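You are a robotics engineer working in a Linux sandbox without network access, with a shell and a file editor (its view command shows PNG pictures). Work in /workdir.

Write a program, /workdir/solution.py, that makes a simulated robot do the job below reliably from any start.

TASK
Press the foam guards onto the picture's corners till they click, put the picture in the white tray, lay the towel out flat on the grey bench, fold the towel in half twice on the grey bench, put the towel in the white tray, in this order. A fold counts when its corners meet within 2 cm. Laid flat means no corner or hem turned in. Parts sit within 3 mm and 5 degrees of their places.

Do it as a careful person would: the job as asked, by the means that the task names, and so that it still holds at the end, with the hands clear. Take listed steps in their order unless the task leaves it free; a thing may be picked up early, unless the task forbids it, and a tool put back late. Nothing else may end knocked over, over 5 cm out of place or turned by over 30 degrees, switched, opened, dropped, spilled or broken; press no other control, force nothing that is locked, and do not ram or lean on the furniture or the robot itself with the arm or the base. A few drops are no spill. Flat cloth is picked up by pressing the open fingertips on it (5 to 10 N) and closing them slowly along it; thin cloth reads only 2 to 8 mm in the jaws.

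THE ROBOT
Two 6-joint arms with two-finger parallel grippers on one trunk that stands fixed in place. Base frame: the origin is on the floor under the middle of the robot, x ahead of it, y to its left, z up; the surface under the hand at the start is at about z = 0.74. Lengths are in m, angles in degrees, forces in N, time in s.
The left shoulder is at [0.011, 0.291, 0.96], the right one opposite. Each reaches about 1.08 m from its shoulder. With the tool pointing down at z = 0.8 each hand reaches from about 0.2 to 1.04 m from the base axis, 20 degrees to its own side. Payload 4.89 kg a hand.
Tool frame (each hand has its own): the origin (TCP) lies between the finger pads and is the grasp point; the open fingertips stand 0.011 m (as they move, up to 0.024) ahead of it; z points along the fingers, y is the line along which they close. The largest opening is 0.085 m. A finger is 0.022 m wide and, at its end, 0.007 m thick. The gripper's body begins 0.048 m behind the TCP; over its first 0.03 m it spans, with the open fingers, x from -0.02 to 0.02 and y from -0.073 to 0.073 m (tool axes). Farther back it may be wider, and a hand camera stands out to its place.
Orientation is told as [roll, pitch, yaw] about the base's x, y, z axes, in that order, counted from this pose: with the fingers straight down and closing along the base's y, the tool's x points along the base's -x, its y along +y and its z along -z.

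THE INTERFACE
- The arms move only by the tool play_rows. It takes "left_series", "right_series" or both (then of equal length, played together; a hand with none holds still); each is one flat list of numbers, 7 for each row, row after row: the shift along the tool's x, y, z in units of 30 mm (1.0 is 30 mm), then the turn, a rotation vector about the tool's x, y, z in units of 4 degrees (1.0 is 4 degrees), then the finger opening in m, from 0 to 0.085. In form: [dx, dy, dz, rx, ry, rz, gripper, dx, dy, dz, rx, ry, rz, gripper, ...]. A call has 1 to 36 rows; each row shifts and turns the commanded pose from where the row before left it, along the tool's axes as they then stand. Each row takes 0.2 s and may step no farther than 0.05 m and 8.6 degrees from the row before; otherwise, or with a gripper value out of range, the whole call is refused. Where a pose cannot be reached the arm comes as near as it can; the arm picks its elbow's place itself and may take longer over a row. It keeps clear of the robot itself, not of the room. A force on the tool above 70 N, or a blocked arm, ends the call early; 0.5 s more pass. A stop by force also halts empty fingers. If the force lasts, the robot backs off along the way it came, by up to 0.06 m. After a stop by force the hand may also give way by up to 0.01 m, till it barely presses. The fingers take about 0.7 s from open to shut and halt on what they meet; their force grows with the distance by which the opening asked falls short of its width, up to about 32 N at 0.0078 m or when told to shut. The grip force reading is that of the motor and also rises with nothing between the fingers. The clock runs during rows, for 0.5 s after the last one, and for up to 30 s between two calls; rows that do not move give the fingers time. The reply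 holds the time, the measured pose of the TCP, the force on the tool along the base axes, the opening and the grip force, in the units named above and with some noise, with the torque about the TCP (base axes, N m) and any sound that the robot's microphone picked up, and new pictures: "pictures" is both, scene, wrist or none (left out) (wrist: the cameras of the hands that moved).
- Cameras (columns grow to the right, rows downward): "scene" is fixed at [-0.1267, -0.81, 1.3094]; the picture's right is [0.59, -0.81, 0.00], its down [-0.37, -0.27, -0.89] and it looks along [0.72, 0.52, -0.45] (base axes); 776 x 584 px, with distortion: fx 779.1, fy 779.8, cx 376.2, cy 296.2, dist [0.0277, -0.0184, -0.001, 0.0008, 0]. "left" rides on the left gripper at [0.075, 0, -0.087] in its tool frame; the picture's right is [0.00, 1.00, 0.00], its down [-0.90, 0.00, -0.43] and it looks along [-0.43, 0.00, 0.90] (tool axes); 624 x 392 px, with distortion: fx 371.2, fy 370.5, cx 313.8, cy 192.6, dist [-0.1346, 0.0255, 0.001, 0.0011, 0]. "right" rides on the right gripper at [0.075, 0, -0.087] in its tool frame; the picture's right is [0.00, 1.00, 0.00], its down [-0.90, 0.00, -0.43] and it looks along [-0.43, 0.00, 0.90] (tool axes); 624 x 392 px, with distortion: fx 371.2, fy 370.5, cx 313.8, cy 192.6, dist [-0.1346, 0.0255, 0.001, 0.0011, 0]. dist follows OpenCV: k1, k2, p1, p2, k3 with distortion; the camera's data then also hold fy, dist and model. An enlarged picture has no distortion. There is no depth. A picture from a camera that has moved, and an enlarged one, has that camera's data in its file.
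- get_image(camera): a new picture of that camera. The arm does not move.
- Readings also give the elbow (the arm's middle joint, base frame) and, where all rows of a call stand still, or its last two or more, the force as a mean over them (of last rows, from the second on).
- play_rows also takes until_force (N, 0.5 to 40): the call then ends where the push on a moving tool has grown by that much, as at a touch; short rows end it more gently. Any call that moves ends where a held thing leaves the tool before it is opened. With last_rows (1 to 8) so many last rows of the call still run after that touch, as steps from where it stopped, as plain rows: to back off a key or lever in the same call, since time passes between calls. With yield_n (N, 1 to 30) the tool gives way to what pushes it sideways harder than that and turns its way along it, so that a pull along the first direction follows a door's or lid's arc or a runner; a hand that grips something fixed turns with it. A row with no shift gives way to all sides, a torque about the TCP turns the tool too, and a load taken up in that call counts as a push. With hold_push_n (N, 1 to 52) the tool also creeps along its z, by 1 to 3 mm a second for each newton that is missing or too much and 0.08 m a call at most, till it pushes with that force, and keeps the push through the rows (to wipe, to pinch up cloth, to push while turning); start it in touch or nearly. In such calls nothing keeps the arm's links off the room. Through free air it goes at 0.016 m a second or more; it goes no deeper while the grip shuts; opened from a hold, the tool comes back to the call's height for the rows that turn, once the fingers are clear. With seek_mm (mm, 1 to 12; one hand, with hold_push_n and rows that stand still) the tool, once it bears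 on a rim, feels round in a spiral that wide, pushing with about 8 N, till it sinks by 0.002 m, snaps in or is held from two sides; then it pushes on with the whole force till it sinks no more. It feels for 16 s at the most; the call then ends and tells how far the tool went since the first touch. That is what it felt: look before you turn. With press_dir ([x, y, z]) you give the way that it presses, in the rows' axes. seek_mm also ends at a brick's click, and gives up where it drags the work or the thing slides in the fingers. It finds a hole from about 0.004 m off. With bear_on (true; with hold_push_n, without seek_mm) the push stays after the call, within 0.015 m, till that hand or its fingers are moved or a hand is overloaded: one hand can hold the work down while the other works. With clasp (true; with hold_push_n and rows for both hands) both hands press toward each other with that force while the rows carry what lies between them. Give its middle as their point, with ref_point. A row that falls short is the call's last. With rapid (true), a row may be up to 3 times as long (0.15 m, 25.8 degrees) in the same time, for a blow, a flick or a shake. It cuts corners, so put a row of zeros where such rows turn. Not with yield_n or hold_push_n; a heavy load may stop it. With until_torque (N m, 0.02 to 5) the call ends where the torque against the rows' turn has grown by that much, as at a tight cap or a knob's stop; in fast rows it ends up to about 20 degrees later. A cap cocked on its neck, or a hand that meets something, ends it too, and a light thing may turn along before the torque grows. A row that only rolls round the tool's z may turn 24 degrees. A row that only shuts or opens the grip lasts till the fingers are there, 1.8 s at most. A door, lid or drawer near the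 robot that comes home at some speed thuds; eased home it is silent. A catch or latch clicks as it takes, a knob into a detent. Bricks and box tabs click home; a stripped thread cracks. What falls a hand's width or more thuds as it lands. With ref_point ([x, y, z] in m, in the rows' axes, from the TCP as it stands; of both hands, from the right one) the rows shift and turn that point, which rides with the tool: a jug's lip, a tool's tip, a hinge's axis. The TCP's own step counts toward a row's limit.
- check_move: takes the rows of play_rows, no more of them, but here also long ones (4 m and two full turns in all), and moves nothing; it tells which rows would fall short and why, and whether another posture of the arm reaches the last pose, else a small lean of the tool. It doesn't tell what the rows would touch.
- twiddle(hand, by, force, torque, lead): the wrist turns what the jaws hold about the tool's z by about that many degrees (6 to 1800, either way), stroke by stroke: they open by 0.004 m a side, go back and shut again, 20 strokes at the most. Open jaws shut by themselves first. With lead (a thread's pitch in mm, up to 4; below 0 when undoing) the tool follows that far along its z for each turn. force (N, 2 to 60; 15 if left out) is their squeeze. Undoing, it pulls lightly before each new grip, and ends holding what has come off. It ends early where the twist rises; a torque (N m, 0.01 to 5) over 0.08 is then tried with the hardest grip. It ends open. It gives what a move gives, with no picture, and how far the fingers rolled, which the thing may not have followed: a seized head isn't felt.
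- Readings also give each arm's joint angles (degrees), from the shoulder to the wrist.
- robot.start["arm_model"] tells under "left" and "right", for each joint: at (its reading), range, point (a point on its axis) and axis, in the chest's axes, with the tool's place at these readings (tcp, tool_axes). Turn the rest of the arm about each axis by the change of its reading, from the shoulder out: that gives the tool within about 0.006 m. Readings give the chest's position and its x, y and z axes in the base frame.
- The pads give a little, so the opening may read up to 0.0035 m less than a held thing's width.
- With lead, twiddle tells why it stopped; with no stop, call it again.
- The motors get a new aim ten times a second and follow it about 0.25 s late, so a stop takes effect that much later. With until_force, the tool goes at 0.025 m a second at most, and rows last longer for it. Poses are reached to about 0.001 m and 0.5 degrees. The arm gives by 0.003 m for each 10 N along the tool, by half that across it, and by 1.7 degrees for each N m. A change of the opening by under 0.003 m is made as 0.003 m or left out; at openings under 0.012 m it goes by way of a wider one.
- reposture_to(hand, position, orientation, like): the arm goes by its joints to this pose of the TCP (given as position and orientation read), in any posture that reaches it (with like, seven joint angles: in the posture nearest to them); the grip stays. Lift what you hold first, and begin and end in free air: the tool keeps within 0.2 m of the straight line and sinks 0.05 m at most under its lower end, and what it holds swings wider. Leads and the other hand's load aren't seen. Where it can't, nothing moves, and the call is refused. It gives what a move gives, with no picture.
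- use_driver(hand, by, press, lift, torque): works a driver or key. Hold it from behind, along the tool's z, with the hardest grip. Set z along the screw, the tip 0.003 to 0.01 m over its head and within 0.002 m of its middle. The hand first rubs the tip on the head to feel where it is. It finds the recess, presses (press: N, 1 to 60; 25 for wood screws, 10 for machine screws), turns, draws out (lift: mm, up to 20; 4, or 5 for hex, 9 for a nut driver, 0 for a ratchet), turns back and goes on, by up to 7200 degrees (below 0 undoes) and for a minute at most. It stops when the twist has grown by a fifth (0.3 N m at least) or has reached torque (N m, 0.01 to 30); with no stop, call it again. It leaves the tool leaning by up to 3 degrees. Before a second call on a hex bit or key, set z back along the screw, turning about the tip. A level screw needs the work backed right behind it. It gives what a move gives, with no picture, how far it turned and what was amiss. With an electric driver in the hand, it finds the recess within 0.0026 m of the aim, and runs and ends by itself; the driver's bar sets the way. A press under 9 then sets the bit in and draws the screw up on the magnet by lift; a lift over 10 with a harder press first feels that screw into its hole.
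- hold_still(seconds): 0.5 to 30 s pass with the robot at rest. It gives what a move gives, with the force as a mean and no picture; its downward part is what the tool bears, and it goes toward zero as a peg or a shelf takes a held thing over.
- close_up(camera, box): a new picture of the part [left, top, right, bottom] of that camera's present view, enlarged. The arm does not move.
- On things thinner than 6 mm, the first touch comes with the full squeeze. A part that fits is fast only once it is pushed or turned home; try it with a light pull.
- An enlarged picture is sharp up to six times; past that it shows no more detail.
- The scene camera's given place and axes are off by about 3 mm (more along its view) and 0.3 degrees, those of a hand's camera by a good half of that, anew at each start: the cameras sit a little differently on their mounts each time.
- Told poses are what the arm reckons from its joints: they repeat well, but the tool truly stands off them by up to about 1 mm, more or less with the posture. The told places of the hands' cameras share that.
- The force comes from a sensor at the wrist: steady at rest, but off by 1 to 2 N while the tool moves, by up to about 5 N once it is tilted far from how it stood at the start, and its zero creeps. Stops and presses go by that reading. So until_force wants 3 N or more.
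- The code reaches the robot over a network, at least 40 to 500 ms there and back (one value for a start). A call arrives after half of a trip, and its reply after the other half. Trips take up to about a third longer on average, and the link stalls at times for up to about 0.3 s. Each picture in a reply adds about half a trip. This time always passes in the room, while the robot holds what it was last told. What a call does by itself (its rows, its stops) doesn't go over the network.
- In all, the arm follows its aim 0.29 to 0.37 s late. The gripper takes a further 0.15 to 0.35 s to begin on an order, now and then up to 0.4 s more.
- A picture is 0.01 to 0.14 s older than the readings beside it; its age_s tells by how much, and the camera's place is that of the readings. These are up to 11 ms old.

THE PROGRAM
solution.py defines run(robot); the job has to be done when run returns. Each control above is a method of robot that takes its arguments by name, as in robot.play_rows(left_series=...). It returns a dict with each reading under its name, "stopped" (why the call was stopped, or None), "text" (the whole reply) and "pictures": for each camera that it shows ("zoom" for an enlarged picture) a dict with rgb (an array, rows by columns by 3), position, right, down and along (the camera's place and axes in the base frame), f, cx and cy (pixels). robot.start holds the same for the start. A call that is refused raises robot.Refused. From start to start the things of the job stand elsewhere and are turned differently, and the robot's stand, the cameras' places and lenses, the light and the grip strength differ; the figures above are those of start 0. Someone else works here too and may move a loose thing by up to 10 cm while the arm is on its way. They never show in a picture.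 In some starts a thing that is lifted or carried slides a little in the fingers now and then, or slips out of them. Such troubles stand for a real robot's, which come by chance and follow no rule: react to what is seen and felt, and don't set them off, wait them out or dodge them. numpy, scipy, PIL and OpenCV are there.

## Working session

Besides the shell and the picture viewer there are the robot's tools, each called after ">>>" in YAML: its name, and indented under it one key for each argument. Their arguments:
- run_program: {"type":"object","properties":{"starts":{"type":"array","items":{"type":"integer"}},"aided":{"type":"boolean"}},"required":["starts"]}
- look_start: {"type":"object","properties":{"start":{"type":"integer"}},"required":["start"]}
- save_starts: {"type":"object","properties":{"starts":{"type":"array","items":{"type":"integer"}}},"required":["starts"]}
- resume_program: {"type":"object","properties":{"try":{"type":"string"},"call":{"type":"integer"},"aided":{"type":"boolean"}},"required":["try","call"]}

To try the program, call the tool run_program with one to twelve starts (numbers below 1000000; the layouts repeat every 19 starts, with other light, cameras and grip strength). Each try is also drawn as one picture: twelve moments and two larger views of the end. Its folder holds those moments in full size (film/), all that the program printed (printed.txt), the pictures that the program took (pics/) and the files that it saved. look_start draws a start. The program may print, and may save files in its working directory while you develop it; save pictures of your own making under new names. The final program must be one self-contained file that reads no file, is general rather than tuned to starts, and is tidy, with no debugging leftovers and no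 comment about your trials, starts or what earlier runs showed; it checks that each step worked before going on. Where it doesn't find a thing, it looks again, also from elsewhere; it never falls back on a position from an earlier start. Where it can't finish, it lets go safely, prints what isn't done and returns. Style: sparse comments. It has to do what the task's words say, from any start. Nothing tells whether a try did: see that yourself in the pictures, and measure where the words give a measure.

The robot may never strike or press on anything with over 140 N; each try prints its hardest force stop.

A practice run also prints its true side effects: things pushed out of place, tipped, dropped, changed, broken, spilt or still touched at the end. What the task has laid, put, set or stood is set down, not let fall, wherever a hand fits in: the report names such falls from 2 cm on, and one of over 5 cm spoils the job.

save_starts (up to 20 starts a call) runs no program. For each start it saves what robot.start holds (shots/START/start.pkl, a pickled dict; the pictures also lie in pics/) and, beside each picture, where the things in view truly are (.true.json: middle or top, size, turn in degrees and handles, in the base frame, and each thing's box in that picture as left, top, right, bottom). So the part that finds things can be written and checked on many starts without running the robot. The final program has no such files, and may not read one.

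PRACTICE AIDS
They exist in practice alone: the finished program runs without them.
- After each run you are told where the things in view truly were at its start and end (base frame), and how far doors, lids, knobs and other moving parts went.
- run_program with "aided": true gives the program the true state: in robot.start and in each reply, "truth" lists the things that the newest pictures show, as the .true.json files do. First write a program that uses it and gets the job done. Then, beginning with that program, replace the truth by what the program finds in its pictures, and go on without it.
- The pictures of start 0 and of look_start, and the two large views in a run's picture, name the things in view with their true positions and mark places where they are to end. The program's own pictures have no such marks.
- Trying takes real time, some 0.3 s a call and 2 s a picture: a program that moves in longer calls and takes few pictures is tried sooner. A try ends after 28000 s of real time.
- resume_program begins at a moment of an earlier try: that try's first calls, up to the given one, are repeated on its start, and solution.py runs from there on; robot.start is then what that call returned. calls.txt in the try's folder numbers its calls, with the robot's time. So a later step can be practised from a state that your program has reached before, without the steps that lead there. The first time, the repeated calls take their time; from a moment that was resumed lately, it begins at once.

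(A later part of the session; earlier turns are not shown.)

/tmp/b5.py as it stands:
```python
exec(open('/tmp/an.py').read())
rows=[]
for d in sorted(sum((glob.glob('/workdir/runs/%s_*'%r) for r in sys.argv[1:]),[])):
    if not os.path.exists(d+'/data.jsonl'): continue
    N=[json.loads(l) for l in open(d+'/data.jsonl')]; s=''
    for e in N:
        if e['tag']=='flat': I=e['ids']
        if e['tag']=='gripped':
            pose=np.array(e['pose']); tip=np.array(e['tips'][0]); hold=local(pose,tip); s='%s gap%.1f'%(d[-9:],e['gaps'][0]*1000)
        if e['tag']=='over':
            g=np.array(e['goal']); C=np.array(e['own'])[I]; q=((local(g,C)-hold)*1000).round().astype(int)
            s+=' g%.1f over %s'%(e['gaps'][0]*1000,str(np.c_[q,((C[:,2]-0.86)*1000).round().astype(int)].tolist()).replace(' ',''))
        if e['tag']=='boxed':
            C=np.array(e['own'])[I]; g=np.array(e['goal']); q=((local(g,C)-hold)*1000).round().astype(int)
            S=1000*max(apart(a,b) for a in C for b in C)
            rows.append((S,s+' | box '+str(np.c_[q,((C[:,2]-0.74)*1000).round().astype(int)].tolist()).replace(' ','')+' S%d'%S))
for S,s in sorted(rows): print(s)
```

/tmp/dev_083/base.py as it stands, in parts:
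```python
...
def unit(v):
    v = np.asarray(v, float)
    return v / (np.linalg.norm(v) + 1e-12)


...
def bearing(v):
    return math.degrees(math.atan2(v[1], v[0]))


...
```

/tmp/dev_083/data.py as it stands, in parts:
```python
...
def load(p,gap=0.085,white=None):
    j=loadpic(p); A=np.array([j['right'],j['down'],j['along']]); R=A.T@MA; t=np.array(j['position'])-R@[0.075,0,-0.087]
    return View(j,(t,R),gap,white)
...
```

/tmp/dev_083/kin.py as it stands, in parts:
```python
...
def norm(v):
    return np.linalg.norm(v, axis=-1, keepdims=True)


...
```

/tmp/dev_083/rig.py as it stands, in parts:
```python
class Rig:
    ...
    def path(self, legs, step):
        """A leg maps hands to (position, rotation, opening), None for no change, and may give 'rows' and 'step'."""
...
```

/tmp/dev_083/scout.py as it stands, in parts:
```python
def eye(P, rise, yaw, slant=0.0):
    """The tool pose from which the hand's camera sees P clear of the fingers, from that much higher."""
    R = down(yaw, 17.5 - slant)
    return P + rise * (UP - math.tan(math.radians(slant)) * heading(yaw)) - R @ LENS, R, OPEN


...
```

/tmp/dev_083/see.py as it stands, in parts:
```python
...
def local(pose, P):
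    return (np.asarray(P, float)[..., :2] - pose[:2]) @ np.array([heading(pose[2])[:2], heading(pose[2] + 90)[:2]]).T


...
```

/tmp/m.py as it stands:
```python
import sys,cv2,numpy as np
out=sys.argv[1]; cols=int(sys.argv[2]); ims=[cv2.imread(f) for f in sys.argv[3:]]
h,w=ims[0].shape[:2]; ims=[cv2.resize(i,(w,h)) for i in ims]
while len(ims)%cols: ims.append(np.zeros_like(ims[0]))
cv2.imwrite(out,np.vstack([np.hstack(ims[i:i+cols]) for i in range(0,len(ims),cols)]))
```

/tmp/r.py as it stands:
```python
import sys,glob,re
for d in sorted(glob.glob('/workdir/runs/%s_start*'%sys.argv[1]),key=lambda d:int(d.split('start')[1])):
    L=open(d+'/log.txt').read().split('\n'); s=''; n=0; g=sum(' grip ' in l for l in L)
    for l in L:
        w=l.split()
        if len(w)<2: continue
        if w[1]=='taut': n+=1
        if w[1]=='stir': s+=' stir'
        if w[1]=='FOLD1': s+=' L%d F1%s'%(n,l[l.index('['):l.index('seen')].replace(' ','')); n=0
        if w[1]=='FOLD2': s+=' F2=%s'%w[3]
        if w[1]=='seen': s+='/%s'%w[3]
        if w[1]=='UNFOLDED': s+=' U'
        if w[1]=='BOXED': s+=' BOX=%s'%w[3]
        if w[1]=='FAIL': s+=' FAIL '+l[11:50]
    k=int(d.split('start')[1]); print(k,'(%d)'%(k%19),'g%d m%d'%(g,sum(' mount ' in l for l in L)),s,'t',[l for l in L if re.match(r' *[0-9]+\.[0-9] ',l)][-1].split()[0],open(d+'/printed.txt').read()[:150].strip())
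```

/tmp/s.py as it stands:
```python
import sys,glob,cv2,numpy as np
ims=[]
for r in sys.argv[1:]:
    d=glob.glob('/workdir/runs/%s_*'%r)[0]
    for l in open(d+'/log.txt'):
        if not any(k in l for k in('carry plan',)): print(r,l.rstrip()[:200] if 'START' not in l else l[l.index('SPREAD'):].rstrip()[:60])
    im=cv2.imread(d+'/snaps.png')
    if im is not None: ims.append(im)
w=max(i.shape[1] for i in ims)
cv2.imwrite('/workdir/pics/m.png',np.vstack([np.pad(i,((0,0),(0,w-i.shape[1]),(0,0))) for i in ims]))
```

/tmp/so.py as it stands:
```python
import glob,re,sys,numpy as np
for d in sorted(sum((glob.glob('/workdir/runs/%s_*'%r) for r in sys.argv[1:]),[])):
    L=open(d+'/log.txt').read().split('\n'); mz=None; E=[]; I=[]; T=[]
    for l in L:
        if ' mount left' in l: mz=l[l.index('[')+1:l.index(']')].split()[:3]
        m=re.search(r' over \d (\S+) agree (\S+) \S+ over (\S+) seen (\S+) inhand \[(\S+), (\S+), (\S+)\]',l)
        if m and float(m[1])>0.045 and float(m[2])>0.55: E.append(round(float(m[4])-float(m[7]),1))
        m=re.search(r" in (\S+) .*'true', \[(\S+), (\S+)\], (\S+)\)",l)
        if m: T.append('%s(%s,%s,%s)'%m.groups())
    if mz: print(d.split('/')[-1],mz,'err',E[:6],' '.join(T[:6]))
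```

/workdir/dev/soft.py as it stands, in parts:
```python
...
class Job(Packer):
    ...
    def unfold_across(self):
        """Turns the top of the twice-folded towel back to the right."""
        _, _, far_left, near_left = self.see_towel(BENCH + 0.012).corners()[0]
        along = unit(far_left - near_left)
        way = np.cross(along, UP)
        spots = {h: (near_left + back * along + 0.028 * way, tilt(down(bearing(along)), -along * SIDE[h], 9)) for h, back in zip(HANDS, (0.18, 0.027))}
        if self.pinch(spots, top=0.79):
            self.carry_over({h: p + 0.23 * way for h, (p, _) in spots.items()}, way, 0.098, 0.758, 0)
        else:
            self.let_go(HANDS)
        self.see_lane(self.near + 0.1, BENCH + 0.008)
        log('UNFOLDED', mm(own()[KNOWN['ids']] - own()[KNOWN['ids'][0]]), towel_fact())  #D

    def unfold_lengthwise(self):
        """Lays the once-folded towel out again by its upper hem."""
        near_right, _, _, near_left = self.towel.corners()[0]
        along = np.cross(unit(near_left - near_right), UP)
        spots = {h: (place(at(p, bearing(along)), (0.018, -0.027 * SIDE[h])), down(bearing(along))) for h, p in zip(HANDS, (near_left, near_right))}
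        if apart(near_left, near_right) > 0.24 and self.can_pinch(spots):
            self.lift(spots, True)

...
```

```bash
cd /workdir; python3 /tmp/r.py 084 | cut -c1-260; grep -h "PUTBACK" runs/084*/log.txt | cut -c1-150; sed -i "s/if e\['tag'\]=='boxed':/if e['tag']=='boxed':/" /tmp/b5.py; python3 /tmp/b5.py 084; grep -h "seats" runs/084*/log.txt | cut -c1-150; python3 /tmp/so.py 084 | tail -8
```

```text
108 (13) g5 m2  L2 F1[2,-2][-4,7] F2=13/18 U L8 F1[-4,-5][0,10] F2=22/18 U L6 F1[1,1][-9,14] F2=15/14 U L5 F1[2,1][0,6] F2=15/12 BOX=13 t 1900.9 
109 (14) g4 m2  L1 F1[2,0][-7,11] F2=13/14 BOX=14 t 460.1 Not done: a guard does not seem to sit on its corner
110 (15) g4 m2  L6 F1[-2,-2][4,7] F2=11/9 BOX=21 t 833.1 
111 (16) g4 m2  L3 F1[3,-5][-2,16] F2=9/10 BOX=12 t 637.4 
112 (17) g5 m2  L2 F1[-1,2][-4,10] F2=18/13 U L6 F1[0,1][0,5] F2=15/18 U L2 F1[5,2][-4,14] F2=9/12 BOX=6 t 1198.0 
113 (18) g4 m2  L2 F1[-6,-2][2,1] F2=17/13 U L5 F1[3,6][-5,9] F2=23/26 U L7 F1[-1,0][2,5] F2=10/13 BOX=7 t 1317.3 
116 (2) g4 m2  L2 F1[0,-2][-1,6] F2=9/10 BOX=9 t 516.1 
120 (6) g5 m2  L5 F1[2,1][1,14] F2=10/8 U L6 F1[6,2][-2,8] F2=15/20 U L4 F1[3,-1][1,8] F2=11/16 BOX=20 t 1323.8 
121 (7) g5 m2  L1 F1[2,0][1,11] F2=10/12 U L3 F1[2,-1][-2,12] F2=14/15 BOX=12 t 795.7 
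125 (11) g4 m2  L1 F1[3,0][-2,10] F2=17/23 U L3 F1[7,-1][1,11] F2=10/13 BOX=12 t 755.5 
128 (14) g4 m2  L1 F1[-1,0][-1,7] F2=11/10 U L4 F1[2,0][0,8] F2=5/9 BOX=5 t 747.4 
131 (17) g5 m2  L6 F1[-5,-1][-1,11] F2=12/14 U L6 F1[2,5][-7,11] F2=17/17 U L3 F1[0,2][-1,9] F2=9/10 BOX=9 t 1408.7 
1433.4 PUTBACK SPREAD 16 [[3, 15], [-3, 16], [5, 8]] c [-95, 46] open 0.25 top 0.784
 530.7 PUTBACK SPREAD 20 [[-1, 6], [-2, 1], [0, -14]] c [-96, 49] open 0.24 top 0.781
 509.8 PUTBACK SPREAD 20 [[-5, 0], [-7, 4], [-11, -16]] c [-89, 57] open 0.24 top 0.784
 642.4 PUTBACK SPREAD 14 [[-2, 14], [-9, 7], [-4, 2]] c [-100, 41] open 0.24 top 0.780
 454.8 PUTBACK SPREAD 16 [[3, 6], [2, 6], [-3, -9]] c [-97, 57] open 0.23 top 0.784
 414.9 PUTBACK SPREAD 14 [[-4, 6], [1, 12], [1, -2]] c [-102, 49] open 0.24 top 0.780
 688.4 PUTBACK SPREAD 19 [[-8, 14], [-10, 15], [-19, 2]] c [-84, 40] open 0.24 top 0.783
_start128 gap12.5 g11.6 over [[-32,19,-9],[-29,22,-1],[-35,25,22],[-32,18,38]] | box [[-28,48,7],[-24,52,11],[-28,53,17],[-28,51,25]] S5
_start112 gap12.9 g12.0 over [[-35,13,-3],[-33,14,9],[-34,20,16],[-31,18,45]] | box [[-32,39,7],[-30,43,12],[-34,45,20],[-34,45,32]] S6
_start113 gap12.3 g12.3 over [[-32,4,-1],[-32,21,0],[-28,26,36],[-33,17,42]] | box [[-29,44,7],[-27,51,12],[-28,51,20],[-33,46,28]] S7
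_start131 gap11.9 g11.5 over [[-37,18,-7],[-35,21,2],[-39,20,15],[-31,13,45]] | box [[-29,40,7],[-28,46,12],[-30,49,16],[-29,49,29]] S9
_start116 gap12.7 g12.4 over [[-30,11,-7],[-30,18,2],[-31,24,14],[-32,15,47]] | box [[-32,43,7],[-32,41,14],[-34,50,20],[-36,48,29]] S9
_start125 gap14.1 g13.1 over [[-37,20,-2],[-33,19,14],[-30,25,13],[-30,14,49]] | box [[-33,58,7],[-31,61,11],[-33,65,16],[-40,56,24]] S11
_start111 gap14.4 g13.7 over [[-25,14,-2],[-28,14,9],[-32,18,15],[-25,25,49]] | box [[-16,47,7],[-21,47,11],[-22,58,13],[-18,57,25]] S12
_start121 gap12.0 g12.0 over [[-31,20,-5],[-30,21,9],[-25,25,10],[-30,12,41]] | box [[-37,46,7],[-36,46,13],[-35,58,15],[-38,47,29]] S12
_start108 gap13.1 g12.5 over [[-34,13,-2],[-33,20,5],[-35,29,11],[-35,16,43]] | box [[-38,45,7],[-41,51,9],[-36,57,11],[-41,45,26]] S12
_start120 gap12.1 g11.5 over [[-34,7,-14],[-36,24,6],[-44,23,18],[-36,12,44]] | box [[-38,37,6],[-40,51,10],[-48,43,16],[-42,38,24]] S14
_start128 gap12.0 g11.2 over [[-40,16,-10],[-42,22,2],[-34,28,25],[-31,15,41]] | box [[-40,45,3],[-44,51,8],[-40,57,14],[-40,43,21]] S14
_start109 gap12.7 g12.0 over [[-25,22,-5],[-25,23,2],[-42,29,31],[-31,12,37]] | box [[-29,46,7],[-29,53,10],[-38,51,17],[-33,39,31]] S14
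_start121 gap12.0 g11.5 over [[-35,18,-7],[-33,20,4],[-30,24,15],[-34,13,46]] | box [[-36,55,3],[-33,60,7],[-34,60,15],[-39,46,23]] S15
_start108 gap10.4 g9.1 over [[-29,16,4],[-24,22,4],[-34,25,14],[-19,20,46]] | box [[-34,44,3],[-31,59,5],[-37,59,10],[-29,52,26]] S16
_start131 gap9.1 g8.8 over [[-29,12,-20],[-30,14,4],[-35,12,19],[-34,10,42]] | box [[-24,36,3],[-32,51,6],[-35,52,18],[-43,38,22]] S19
_start120 gap12.4 g12.1 over [[-35,8,5],[-34,19,8],[-37,23,14],[-39,16,49]] | box [[-22,37,7],[-25,48,8],[-22,57,11],[-31,44,20]] S19
_start112 gap12.4 g11.5 over [[-31,9,-1],[-32,17,7],[-33,14,40],[-21,4,43]] | box [[-34,47,3],[-34,53,8],[-36,48,17],[-34,33,28]] S20
_start113 gap11.7 g11.1 over [[-27,8,-2],[-31,19,8],[-36,23,18],[-32,12,49]] | box [[-27,54,3],[-32,54,8],[-34,58,13],[-38,38,31]] S20
_start110 gap12.8 g12.5 over [[-29,11,4],[-33,25,5],[-40,28,24],[-39,14,44]] | box [[-13,38,10],[-22,49,9],[-29,49,12],[-34,42,20]] S21
 299.7 seats [(0.7, 0.2), (0.62, 1.8), (0.61, 2.4), (0.65, 1.6)]
 266.2 seats [(0.59, 4.0), (0.6, 2.0), (0.6, 2.7), (0.33, 3.2)]
 354.5 seats [(0.66, 1.5), (0.65, 3.4), (0.68, 3.9), (0.68, 2.5)]
 293.6 seats [(0.76, 1.0), (0.67, 1.7), (0.66, 2.8), (0.62, 2.4)]
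 281.3 seats [(0.94, 1.6), (0.94, 0.7), (0.78, 0.9), (0.82, 1.7)]
 304.3 seats [(0.85, 1.5), (0.89, 0.5), (0.84, 1.4), (0.89, 2.0)]
 281.8 seats [(0.7, 2.6), (0.63, 1.9), (0.76, 1.2), (0.7, 2.2)]
 283.4 seats [(0.68, 3.1), (0.61, 4.6), (0.62, 3.6), (0.59, 1.5)]
 274.8 seats [(0.83, 1.2), (0.98, 0.5), (0.88, 1.0), (0.72, 1.7)]
 291.5 seats [(0.67, 2.0), (0.72, 0.5), (0.67, 1.9), (0.68, 2.8)]
 257.4 seats [(0.82, 0.7), (0.79, 1.6), (0.62, 2.2), (0.63, 1.9)]
 293.7 seats [(0.68, 2.6), (0.62, 1.9), (0.7, 0.5), (0.63, 1.8)]
084_start112 ['-0.7', '-0.7', '0.1'] err [-1.4, -0.4, -0.3, -2.6] 0.6(0,0,9) 8.0(0,0,3) -0.5(3,0,10) 8.0(0,1,1)
084_start113 ['0.9', '0.1', '0.1'] err [-0.2, -1.6, -0.9, -0.2, -0.9] 0.6(1,0,10) 0.6(0,0,9) 3.3(1,-1,7) 1.2(1,0,9) -1.0(3,1,11)
084_start116 ['1.5', '0.6', '0.1'] err [-0.6, -0.1, -0.9, -0.8] 1.0(1,0,9) 5.6(0,1,4) -0.8(3,0,11) -0.4(1,1,10)
084_start120 ['0.7', '0.4', '-0.'] err [0.5, 0.5, 0.9, -0.2] 4.7(0,0,6) 8.0(0,0,4) 8.0(0,-1,3) 1.0(0,-1,9)
084_start121 ['0.6', '0.8', '0.'] err [-1.6, -0.3, 0.0, -0.7] -0.7(-1,3,10) 1.1(0,0,10) -0.6(-1,-1,11) 8.0(-1,0,4)
084_start125 ['-0.8', '-0.1', '0.'] err [-0.3, -1.1, -1.1, -0.9] -0.2(4,0,10) -1.5(3,-1,11) -0.2(4,-3,10) -0.3(-1,2,10)
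084_start128 ['0.2', '1.', '0.'] err [0.1, 0.8, -0.7, -0.1] 6.1(0,-1,5) 1.9(-1,0,9) 8.0(0,-1,5) 8.0(0,0,2)
084_start131 ['-0.6', '-2.6', '0.1'] err [-0.6, -1.2, -0.3, 0.1] 4.4(0,0,6) 4.8(1,-1,4) -0.4(2,0,10) -0.0(1,0,10)
```

```bash
cd /workdir; cat > /tmp/b7.py <<'E'
exec(open('/tmp/an.py').read())
from scipy.optimize import minimize
F=[];B=[];G=[];allF=[];F1=[]
for d in sorted(sum((glob.glob('/workdir/runs/%s_*'%r) for r in sys.argv[1:]),[])):
    if not os.path.exists(d+'/data.jsonl'): continue
    for e in map(json.loads,open(d+'/data.jsonl')):
        if e['tag']=='flat': I=e['ids']
        if e['tag']=='F2':
            F2=np.array(e['own'])[I]; w=unit(np.array(e['near_left'])-np.array(e['near_right'])); q=local((0,0,bearing(w)-90),F2)*1000; f=q-q[0]
            if d[-12:].find('08')>=0 or '/08' in d: allF.append(f)
        if e['tag']=='over': g=e['gaps'][0]
        if e['tag']=='boxed':
            q=local(np.array(e['goal']),np.array(e['own'])[I])*1000
            if np.abs(q-q[0]).max()<60: B.append(q-q[0]); F.append(f); G.append(g)
F,B,G,allF=map(np.array,(F,B,G,allF)); ok=G>0.01135
print(len(B),ok.sum(),len(allF)); print('F2 mean',F[ok].mean(0).round(1).tolist(),'sd',F[ok].std(0).round(1).tolist()); print('box mean',B[ok].mean(0).round(1).tolist(),'sd',B[ok].std(0).round(1).tolist())
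print('allF2',np.median(allF,0).round(1).tolist(),allF.std(0).round(1).tolist())
def sp(Q): return np.linalg.norm(Q[:,:,None]-Q[:,None],axis=-1).max((1,2))
def sh(p):
    a,b,c,u,v=p; return np.array([[0,0],[a,b],[a+u,v+c],[u,v]])
def cost(p): return np.mean(np.logaddexp(0,(sp(B[ok]+sh(p))-17)/2))+0.5*np.mean(np.logaddexp(0,(sp(allF+sh(p))-18)/2))
r=minimize(cost,np.zeros(5),method='Nelder-Mead',options=dict(initial_simplex=np.r_[np.zeros((1,5)),3*np.eye(5)])); print(r.x.round(1),cost(np.zeros(5)),r.fun)
for p in (np.zeros(5),r.x,(2,-3,0,2,-2),(2,-3,-3,2,0)):
    print(p,'box',np.sort(sp(B[ok]+sh(p))).round()[-10:],'mean %.1f'%sp(B[ok]+sh(p)).mean(),'F2',np.sort(sp(allF+sh(p))).round()[-10:],'mean %.1f'%sp(allF+sh(p)).mean())
E
python3 /tmp/b7.py 078 080 081 084; grep -n -A3 -B3 "seats" runs/084_start109/log.txt | cut -c1-200; ls runs/084_start109/pics | wc -l
```

```text
50 42 65
F2 mean [[0.0, 0.0], [0.3, 0.5], [-0.2, 3.8], [2.8, -5.8]] sd [[0.0, 0.0], [2.9, 2.2], [3.1, 4.0], [4.0, 4.6]]
box mean [[0.0, 0.0], [-0.8, 5.5], [-2.5, 8.9], [-5.2, 0.8]] sd [[0.0, 0.0], [6.2, 4.7], [6.0, 5.4], [7.4, 6.8]]
allF2 [[0.0, 0.0], [-0.1, 1.0], [0.8, 5.6], [4.5, -4.8]] [[0.0, 0.0], [3.0, 2.8], [4.0, 5.4], [5.3, 5.9]]
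[ 0.3 -5.6 -8.8  2.3 -0.7] 0.8833647986970867 0.5213344696093013
[0. 0. 0. 0. 0.] box [16. 16. 16. 18. 20. 20. 20. 21. 28. 40.] mean 13.8 F2 [18. 18. 18. 18. 20. 21. 21. 22. 23. 25.] mean 13.3
[ 0.28282678 -5.60717449 -8.80398086  2.32010777 -0.74385801] box [12. 12. 13. 15. 15. 16. 18. 19. 23. 37.] mean 10.6 F2 [16. 16. 17. 17. 17. 19. 19. 22. 22. 25.] mean 11.7
(2, -3, 0, 2, -2) box [16. 17. 17. 18. 19. 19. 19. 22. 28. 37.] mean 13.5 F2 [17. 18. 18. 20. 20. 20. 22. 23. 24. 26.] mean 13.7
(2, -3, -3, 2, 0) box [14. 14. 15. 17. 17. 19. 19. 20. 27. 38.] mean 12.3 F2 [16. 16. 16. 18. 18. 19. 19. 21. 22. 24.] mean 11.9
50- 251.4 watch None
51- 258.5 set down 1.3 [-0.1  1.  -1. ]
52- 266.2 boxed (-2.1 -1.7 1.3) [{'centre': [0.505, -0.429, 0.754], 'yaw': -152.0, 'tilt': 0, 'foot_top_z': [0.744, 0.764]}] [22, -32]
53: 266.2 seats [(0.59, 4.0), (0.6, 2.0), (0.6, 2.7), (0.33, 3.2)]
54- 283.9 mount right 12 [0.4 3.7 0.1 1.9 0.4 0.1] rms 0.58 ['(1.3 2.6 1.3)', '(-1.4 1.6 1.3)', '(0.8 -0.8 1.3)', '(1.1 1.0 1.3)']
55- 288.5 flat? area 0.0374 [ -62. -193. -109. -314.] [ 2. 30.  2.  2.] [[[3, 1]], [[-20, -7]], [[60, -82]], [[1, -2]]] open 0.31 top 0.810
56- 288.5 edge 1.06 True [[501, 104], [336, 29]] [-54, -31] of 34 best 1.06
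128
```

```bash
cd /workdir; python3 - <<'E'
import glob,json
for f in sorted(glob.glob('runs/084_start109/pics/*right.json')):
    j=json.load(open(f)); print(f[-16:],[round(x,2) for x in j['position']],end='; ')
E
sed -n 1,60p dev/things.py | sed -n '28,86p'; sed -n 60,86p dev/things.py
```

```text
s/000_right.json [0.56, -0.31, 1.15]; s/001_right.json [0.38, -0.42, 1.28]; s/002_right.json [0.51, -0.42, 1.28]; s/095_right.json [0.47, -0.41, 1.22]; s/096_right.json [0.56, 0.33, 1.06]; s/097_right.json [0.52, 0.26, 0.95]; s/109_right.json [0.51, -0.43, 1.04]; s/111_right.json [0.51, -0.43, 0.97]; s/112_right.json [0.51, -0.43, 1.05]; s/113_right.json [0.5, -0.43, 0.97]; s/114_right.json [0.51, -0.43, 0.97]; s/116_right.json [0.46, 0.0, 1.17]; s/130_right.json [0.62, -0.23, 1.09]; s/131_right.json [0.57, -0.02, 1.17]; s/138_right.json [0.43, -0.21, 0.87]; s/140_right.json [0.5, -0.23, 1.09]; s/147_right.json [0.32, 0.16, 0.85]; s/149_right.json [0.49, 0.07, 1.17]; s/151_right.json [0.47, -0.41, 1.21]; s/155_right.json [0.47, -0.03, 0.84]; s/159_right.json [0.47, -0.5, 0.96]; s/163_right.json [0.47, -0.41, 1.11]; s/164_right.json [0.47, -0.41, 1.11]; s/178_right.json [0.29, -0.58, 1.14]; 

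def find_frame(views, centre, half, foot=BOARD_TOP):
    chart = Chart(views, centre, half, 0.003, foot + 0.016)
    shape = rings(FRAME_SIZE, (0.012, AROUND), (0, BODY), (-BAR, AROUND))
    (pose, score), = search(chart, *chart.draw('brown', 'plain'), shape, np.arange(0, 180, 3.0))
    pose, agree = fit_frame(views, pose, foot)
    return pose if score > 0.3 and agree > 0.45 else None


def fit_guard(views, pose, top, reaches=(0.005, 0.003, 0.0015), squash=(1, 1)):
    edges = sides(GUARD * squash, top, top - GUARD_HEIGHT, 0.002)
    for k in (1, 4):
        a, b = edges[k][:2]
        edges[k] = (a + unit(b - a) * 0.006, b - unit(b - a) * 0.006, top, top - GUARD_CAP)
    return refine(views, 'cool', pose, edges, reaches, 0.1)


def seeming_top(view, pose, top, squash=(1, 1)):
    """The height near top at which a guard's size fits the picture, and how well it fits."""
    tops = top + np.arange(-0.012, 0.0121, 0.0015)
    agrees = np.array([fit_guard([view], pose, z, CLOSE_UP, squash)[1] for z in tops])
    return np.average(tops, weights=np.maximum(agrees - agrees.max() + 0.15, 0)), agrees.max()


def find_guards(views, centre, half, top):
    chart = Chart(views, centre, half, 0.002, top - 0.004)
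    found = search(chart, *chart.draw('blue'), [(oblong(0.06, 0.06), AROUND), (GUARD, BODY)], np.arange(0, 360, 9.0), 6)
    fits = [fit_guard(views, pose, top) for pose, score in found if score > 0.45]
    return [pose for pose, agree in fits if agree > 0.55]


def find_board(views, centre, half, front=0):
def find_board(views, centre, half, front=0):
    chart = Chart(views, centre, half, 0.004, BOARD_TOP)
    slate, seen = chart.draw('slate', 'bare')
    a, b = BOARD_SIZE
    shape = rings(BOARD_SIZE, (0.016, AROUND), (-0.004, BODY), (-0.02, EITHER))
    (pose, score), = search(chart, slate, seen * (chart.P[..., 0] > front), shape, np.arange(0, 180, 3.0))
    pose, _ = refine(views, 'dark', pose, sides(oblong(a - 0.007, b - 0.007), BOARD_TOP, BOARD_TOP, 0.01), (0.012, 0.006, 0.004), 0.08, 'bare')
    return pose if score > 0.25 else None


def find_tray(views, centre, half):
    """The tray is known by the thin bright line of its rim."""
    shape = rings(TRAY_SIZE, (0.024, AROUND), (0.008, EITHER), (0.001, BODY), (-0.005, EITHER), (-0.012, AROUND), (-0.03, EITHER))
    chart = Chart(views, centre, half, 0.004, TRAY_RIM)
    line, seen = chart.draw('line', 'bare')
    (pose, score), = search(chart, cv2.dilate(line, np.ones((3, 3))), seen, shape, np.arange(0, 180, 3.0))
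    pose, agree = refine(views, 'line', pose, sides(oblong(*TRAY_SIZE), TRAY_RIM, TRAY_RIM, 0.01), (0.008, 0.005), 0.1, 'bare')
    return pose if score > 0.35 and agree > 0.6 else None


def find_front(views):
    """The x of the bench's front edge."""
    chart = Chart(views, (0.45, -0.1), (0.4, 0.5), 0.004, BENCH)
    grey, seen = chart.draw('grey')
    solid = cv2.erode(np.uint8((grey > 0.5) | (seen == 0)), np.ones((12, 5), np.uint8), anchor=(2, 0)) * seen
    first = solid.argmax(0)[solid.any(0)]
    return chart.point((np.percentile(first, 35), 0))[0] + 0.009 if len(first) > 50 else None
```

```bash
cd /workdir; python3 /tmp/m.py /tmp/a.png 2 runs/084_start109/pics/109_right.png runs/084_start109/pics/163_right.png runs/084_start110/pics/$(ls runs/084_start110/pics | grep right.png | tail -2 | head -1) runs/084_start120/pics/$(ls runs/084_start120/pics | grep right.png | tail -2 | head -1)
```

```text
(no output)
```

View /tmp/a.png

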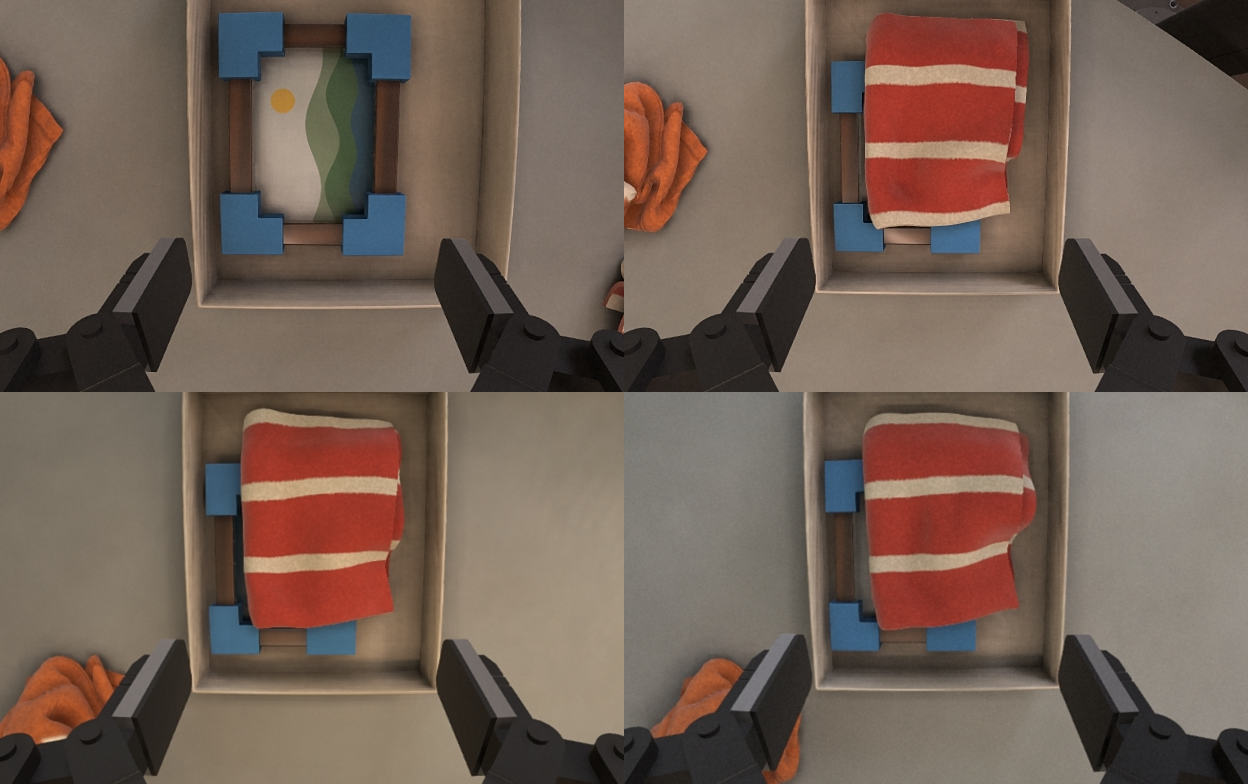

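```bash
cd /workdir; cat /tmp/an.py | head -40; for d in runs/08[014]_*; do paste -d' ' <(echo ${d:5}) <(grep -h "BOXED" $d/log.txt | awk '{print $4}' | tr '\n' ' ') <(grep -h "in tray" $d/log.txt | cut -c15- | tr '\n' ';'); done | sort -k2 -n
```

```text
import sys,glob,json,os,re
os.chdir('/tmp')
src=''.join(open('/workdir/dev/%s.py'%p).read()+'\n\n' for p in 'base debug kin rig see things cloth scout rigid soft'.split())
exec(src)
sys.path.insert(0,'/tmp'); from hp import held
def load(stem,h,gap=OPEN,white=None,mount=np.zeros(6)):
    pic=json.load(open(stem+h+'.json')); pic['rgb']=cv2.imread(stem+h+'.png')[...,::-1]
    A=np.array([pic['right'],pic['down'],pic['along']]); M=np.array([[0,1,0],[-0.9027,0,-0.4302],[-0.4302,0,0.9027]])
    R=A.T@M; p=np.array(pic['position'])-R@LENS
    pic.setdefault('dist',None)
    return View(pic,(p,R),gap,white,mount),p,R
def whites(d):
    return {h:load(sorted(glob.glob(d+'/pics/*_%s.json'%h))[1][:-len(h)-5],h)[0].white for h in HANDS}
def mounts(d):
    M={h:np.zeros(6) for h in HANDS}
    for l in open(d+'/log.txt'):
        if ' mount ' in l: M[l.split()[2]]+=np.array(l[l.index('[')+1:l.index(']')].split(),float)/1000
    return M
def states(d):
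    L=open(d+'/log.txt').read().split('\n'); T=[json.loads(l) for l in open(d+'/truth.jsonl')]
    def tow(t):
        r=[x for e in T if e['t']<=t+0.06 for x in e['truth'] if x['name']=='towel']
        return np.array(r[-1]['own_corners'])
    S={}
    for l in L:
        w=l.split()
        if len(w)<2: continue
        if w[1]=='flat?':
            F=tow(float(w[0])); c=F.mean(0); ids=[int(np.argmax((F-c)[:,:2]@v)) for v in ((-1,1),(1,1),(1,-1),(-1,-1))]; S['flat']=F[ids]; S['yaw']=bearing(F[ids[1]]-F[ids[0]])
        if w[1] in('FOLD1','FOLD2','BOXED'): S[w[1]]=tow(float(w[0]))[ids]
        if w[1]=='BOXED': S['byaw']=float(w[2])
    return S
080_start83  
081_start72  
084_start128 5   area 0.0249 out -31 [-16, 6];
084_start112 6   area 0.0252 out -40 [-11, -12];
084_start113 7   area 0.0242 out -38 [-18, -12];
080_start78 8   area 0.0237 out -37 [-9, -16];
080_start87 8   area 0.0242 out -36 [-9, 3];
081_start96 8   area 0.0248 out -38 [-9, -17];
080_start75 9   area 0.0234 out -35 [-17, 7];
084_start116 9   area 0.0248 out -35 [-9, -1];
084_start131 9   area 0.0244 out -35 [-14, 0];
081_start98 10   area 0.0246 out -29 [-10, -11];
081_start100 11   area 0.0230 out -35 [-20, 3];
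081_start95 11   area 0.0243 out -33 [-13, -4];
084_start111 12   area 0.0244 out -29 [-15, 9];
084_start121 12   area 0.0248 out -33 [-11, -8];
084_start125 12   area 0.0231 out -29 [-16, -17];
080_start73 13   area 0.0240 out -39 [-20, -7];
080_start76 13   area 0.0238 out -36 [-10, -7];
081_start107 13   area 0.0250 out -37 [-8, -7];
081_start71 13   area 0.0245 out -34 [-9, -12];
084_start108 13   area 0.0240 out -32 [-9, -16];
080_start70 14   area 0.0235 out -38 [-17, -17];
080_start74 14   area 0.0241 out -30 [-11, -21];
080_start88 14   area 0.0248 out -32 [-9, -7];
081_start101 14   area 0.0247 out -30 [-12, -12];
084_start109 14   area 0.0238 out -37 [-10, -9];
080_start66 16   area 0.0234 out -32 [-15, -1];
081_start103 16   area 0.0249 out -35 [-9, -21];
081_start105 18   area 0.0238 out -30 [-13, -5];
084_start120 20   area 0.0242 out -29 [-24, 0];
081_start99 21   area 0.0247 out -27 [-13, -3];
084_start110 21   area 0.0241 out -36 [-21, 1];
080_start72 22   area 0.0242 out -39 [-9, -15];
081_start83 40   area 0.0242 out -33 [-8, -2];
080_start71 105 24   area 0.0246 out -40 [-16, -31]; area 0.0242 out -35 [-14, 5];
```

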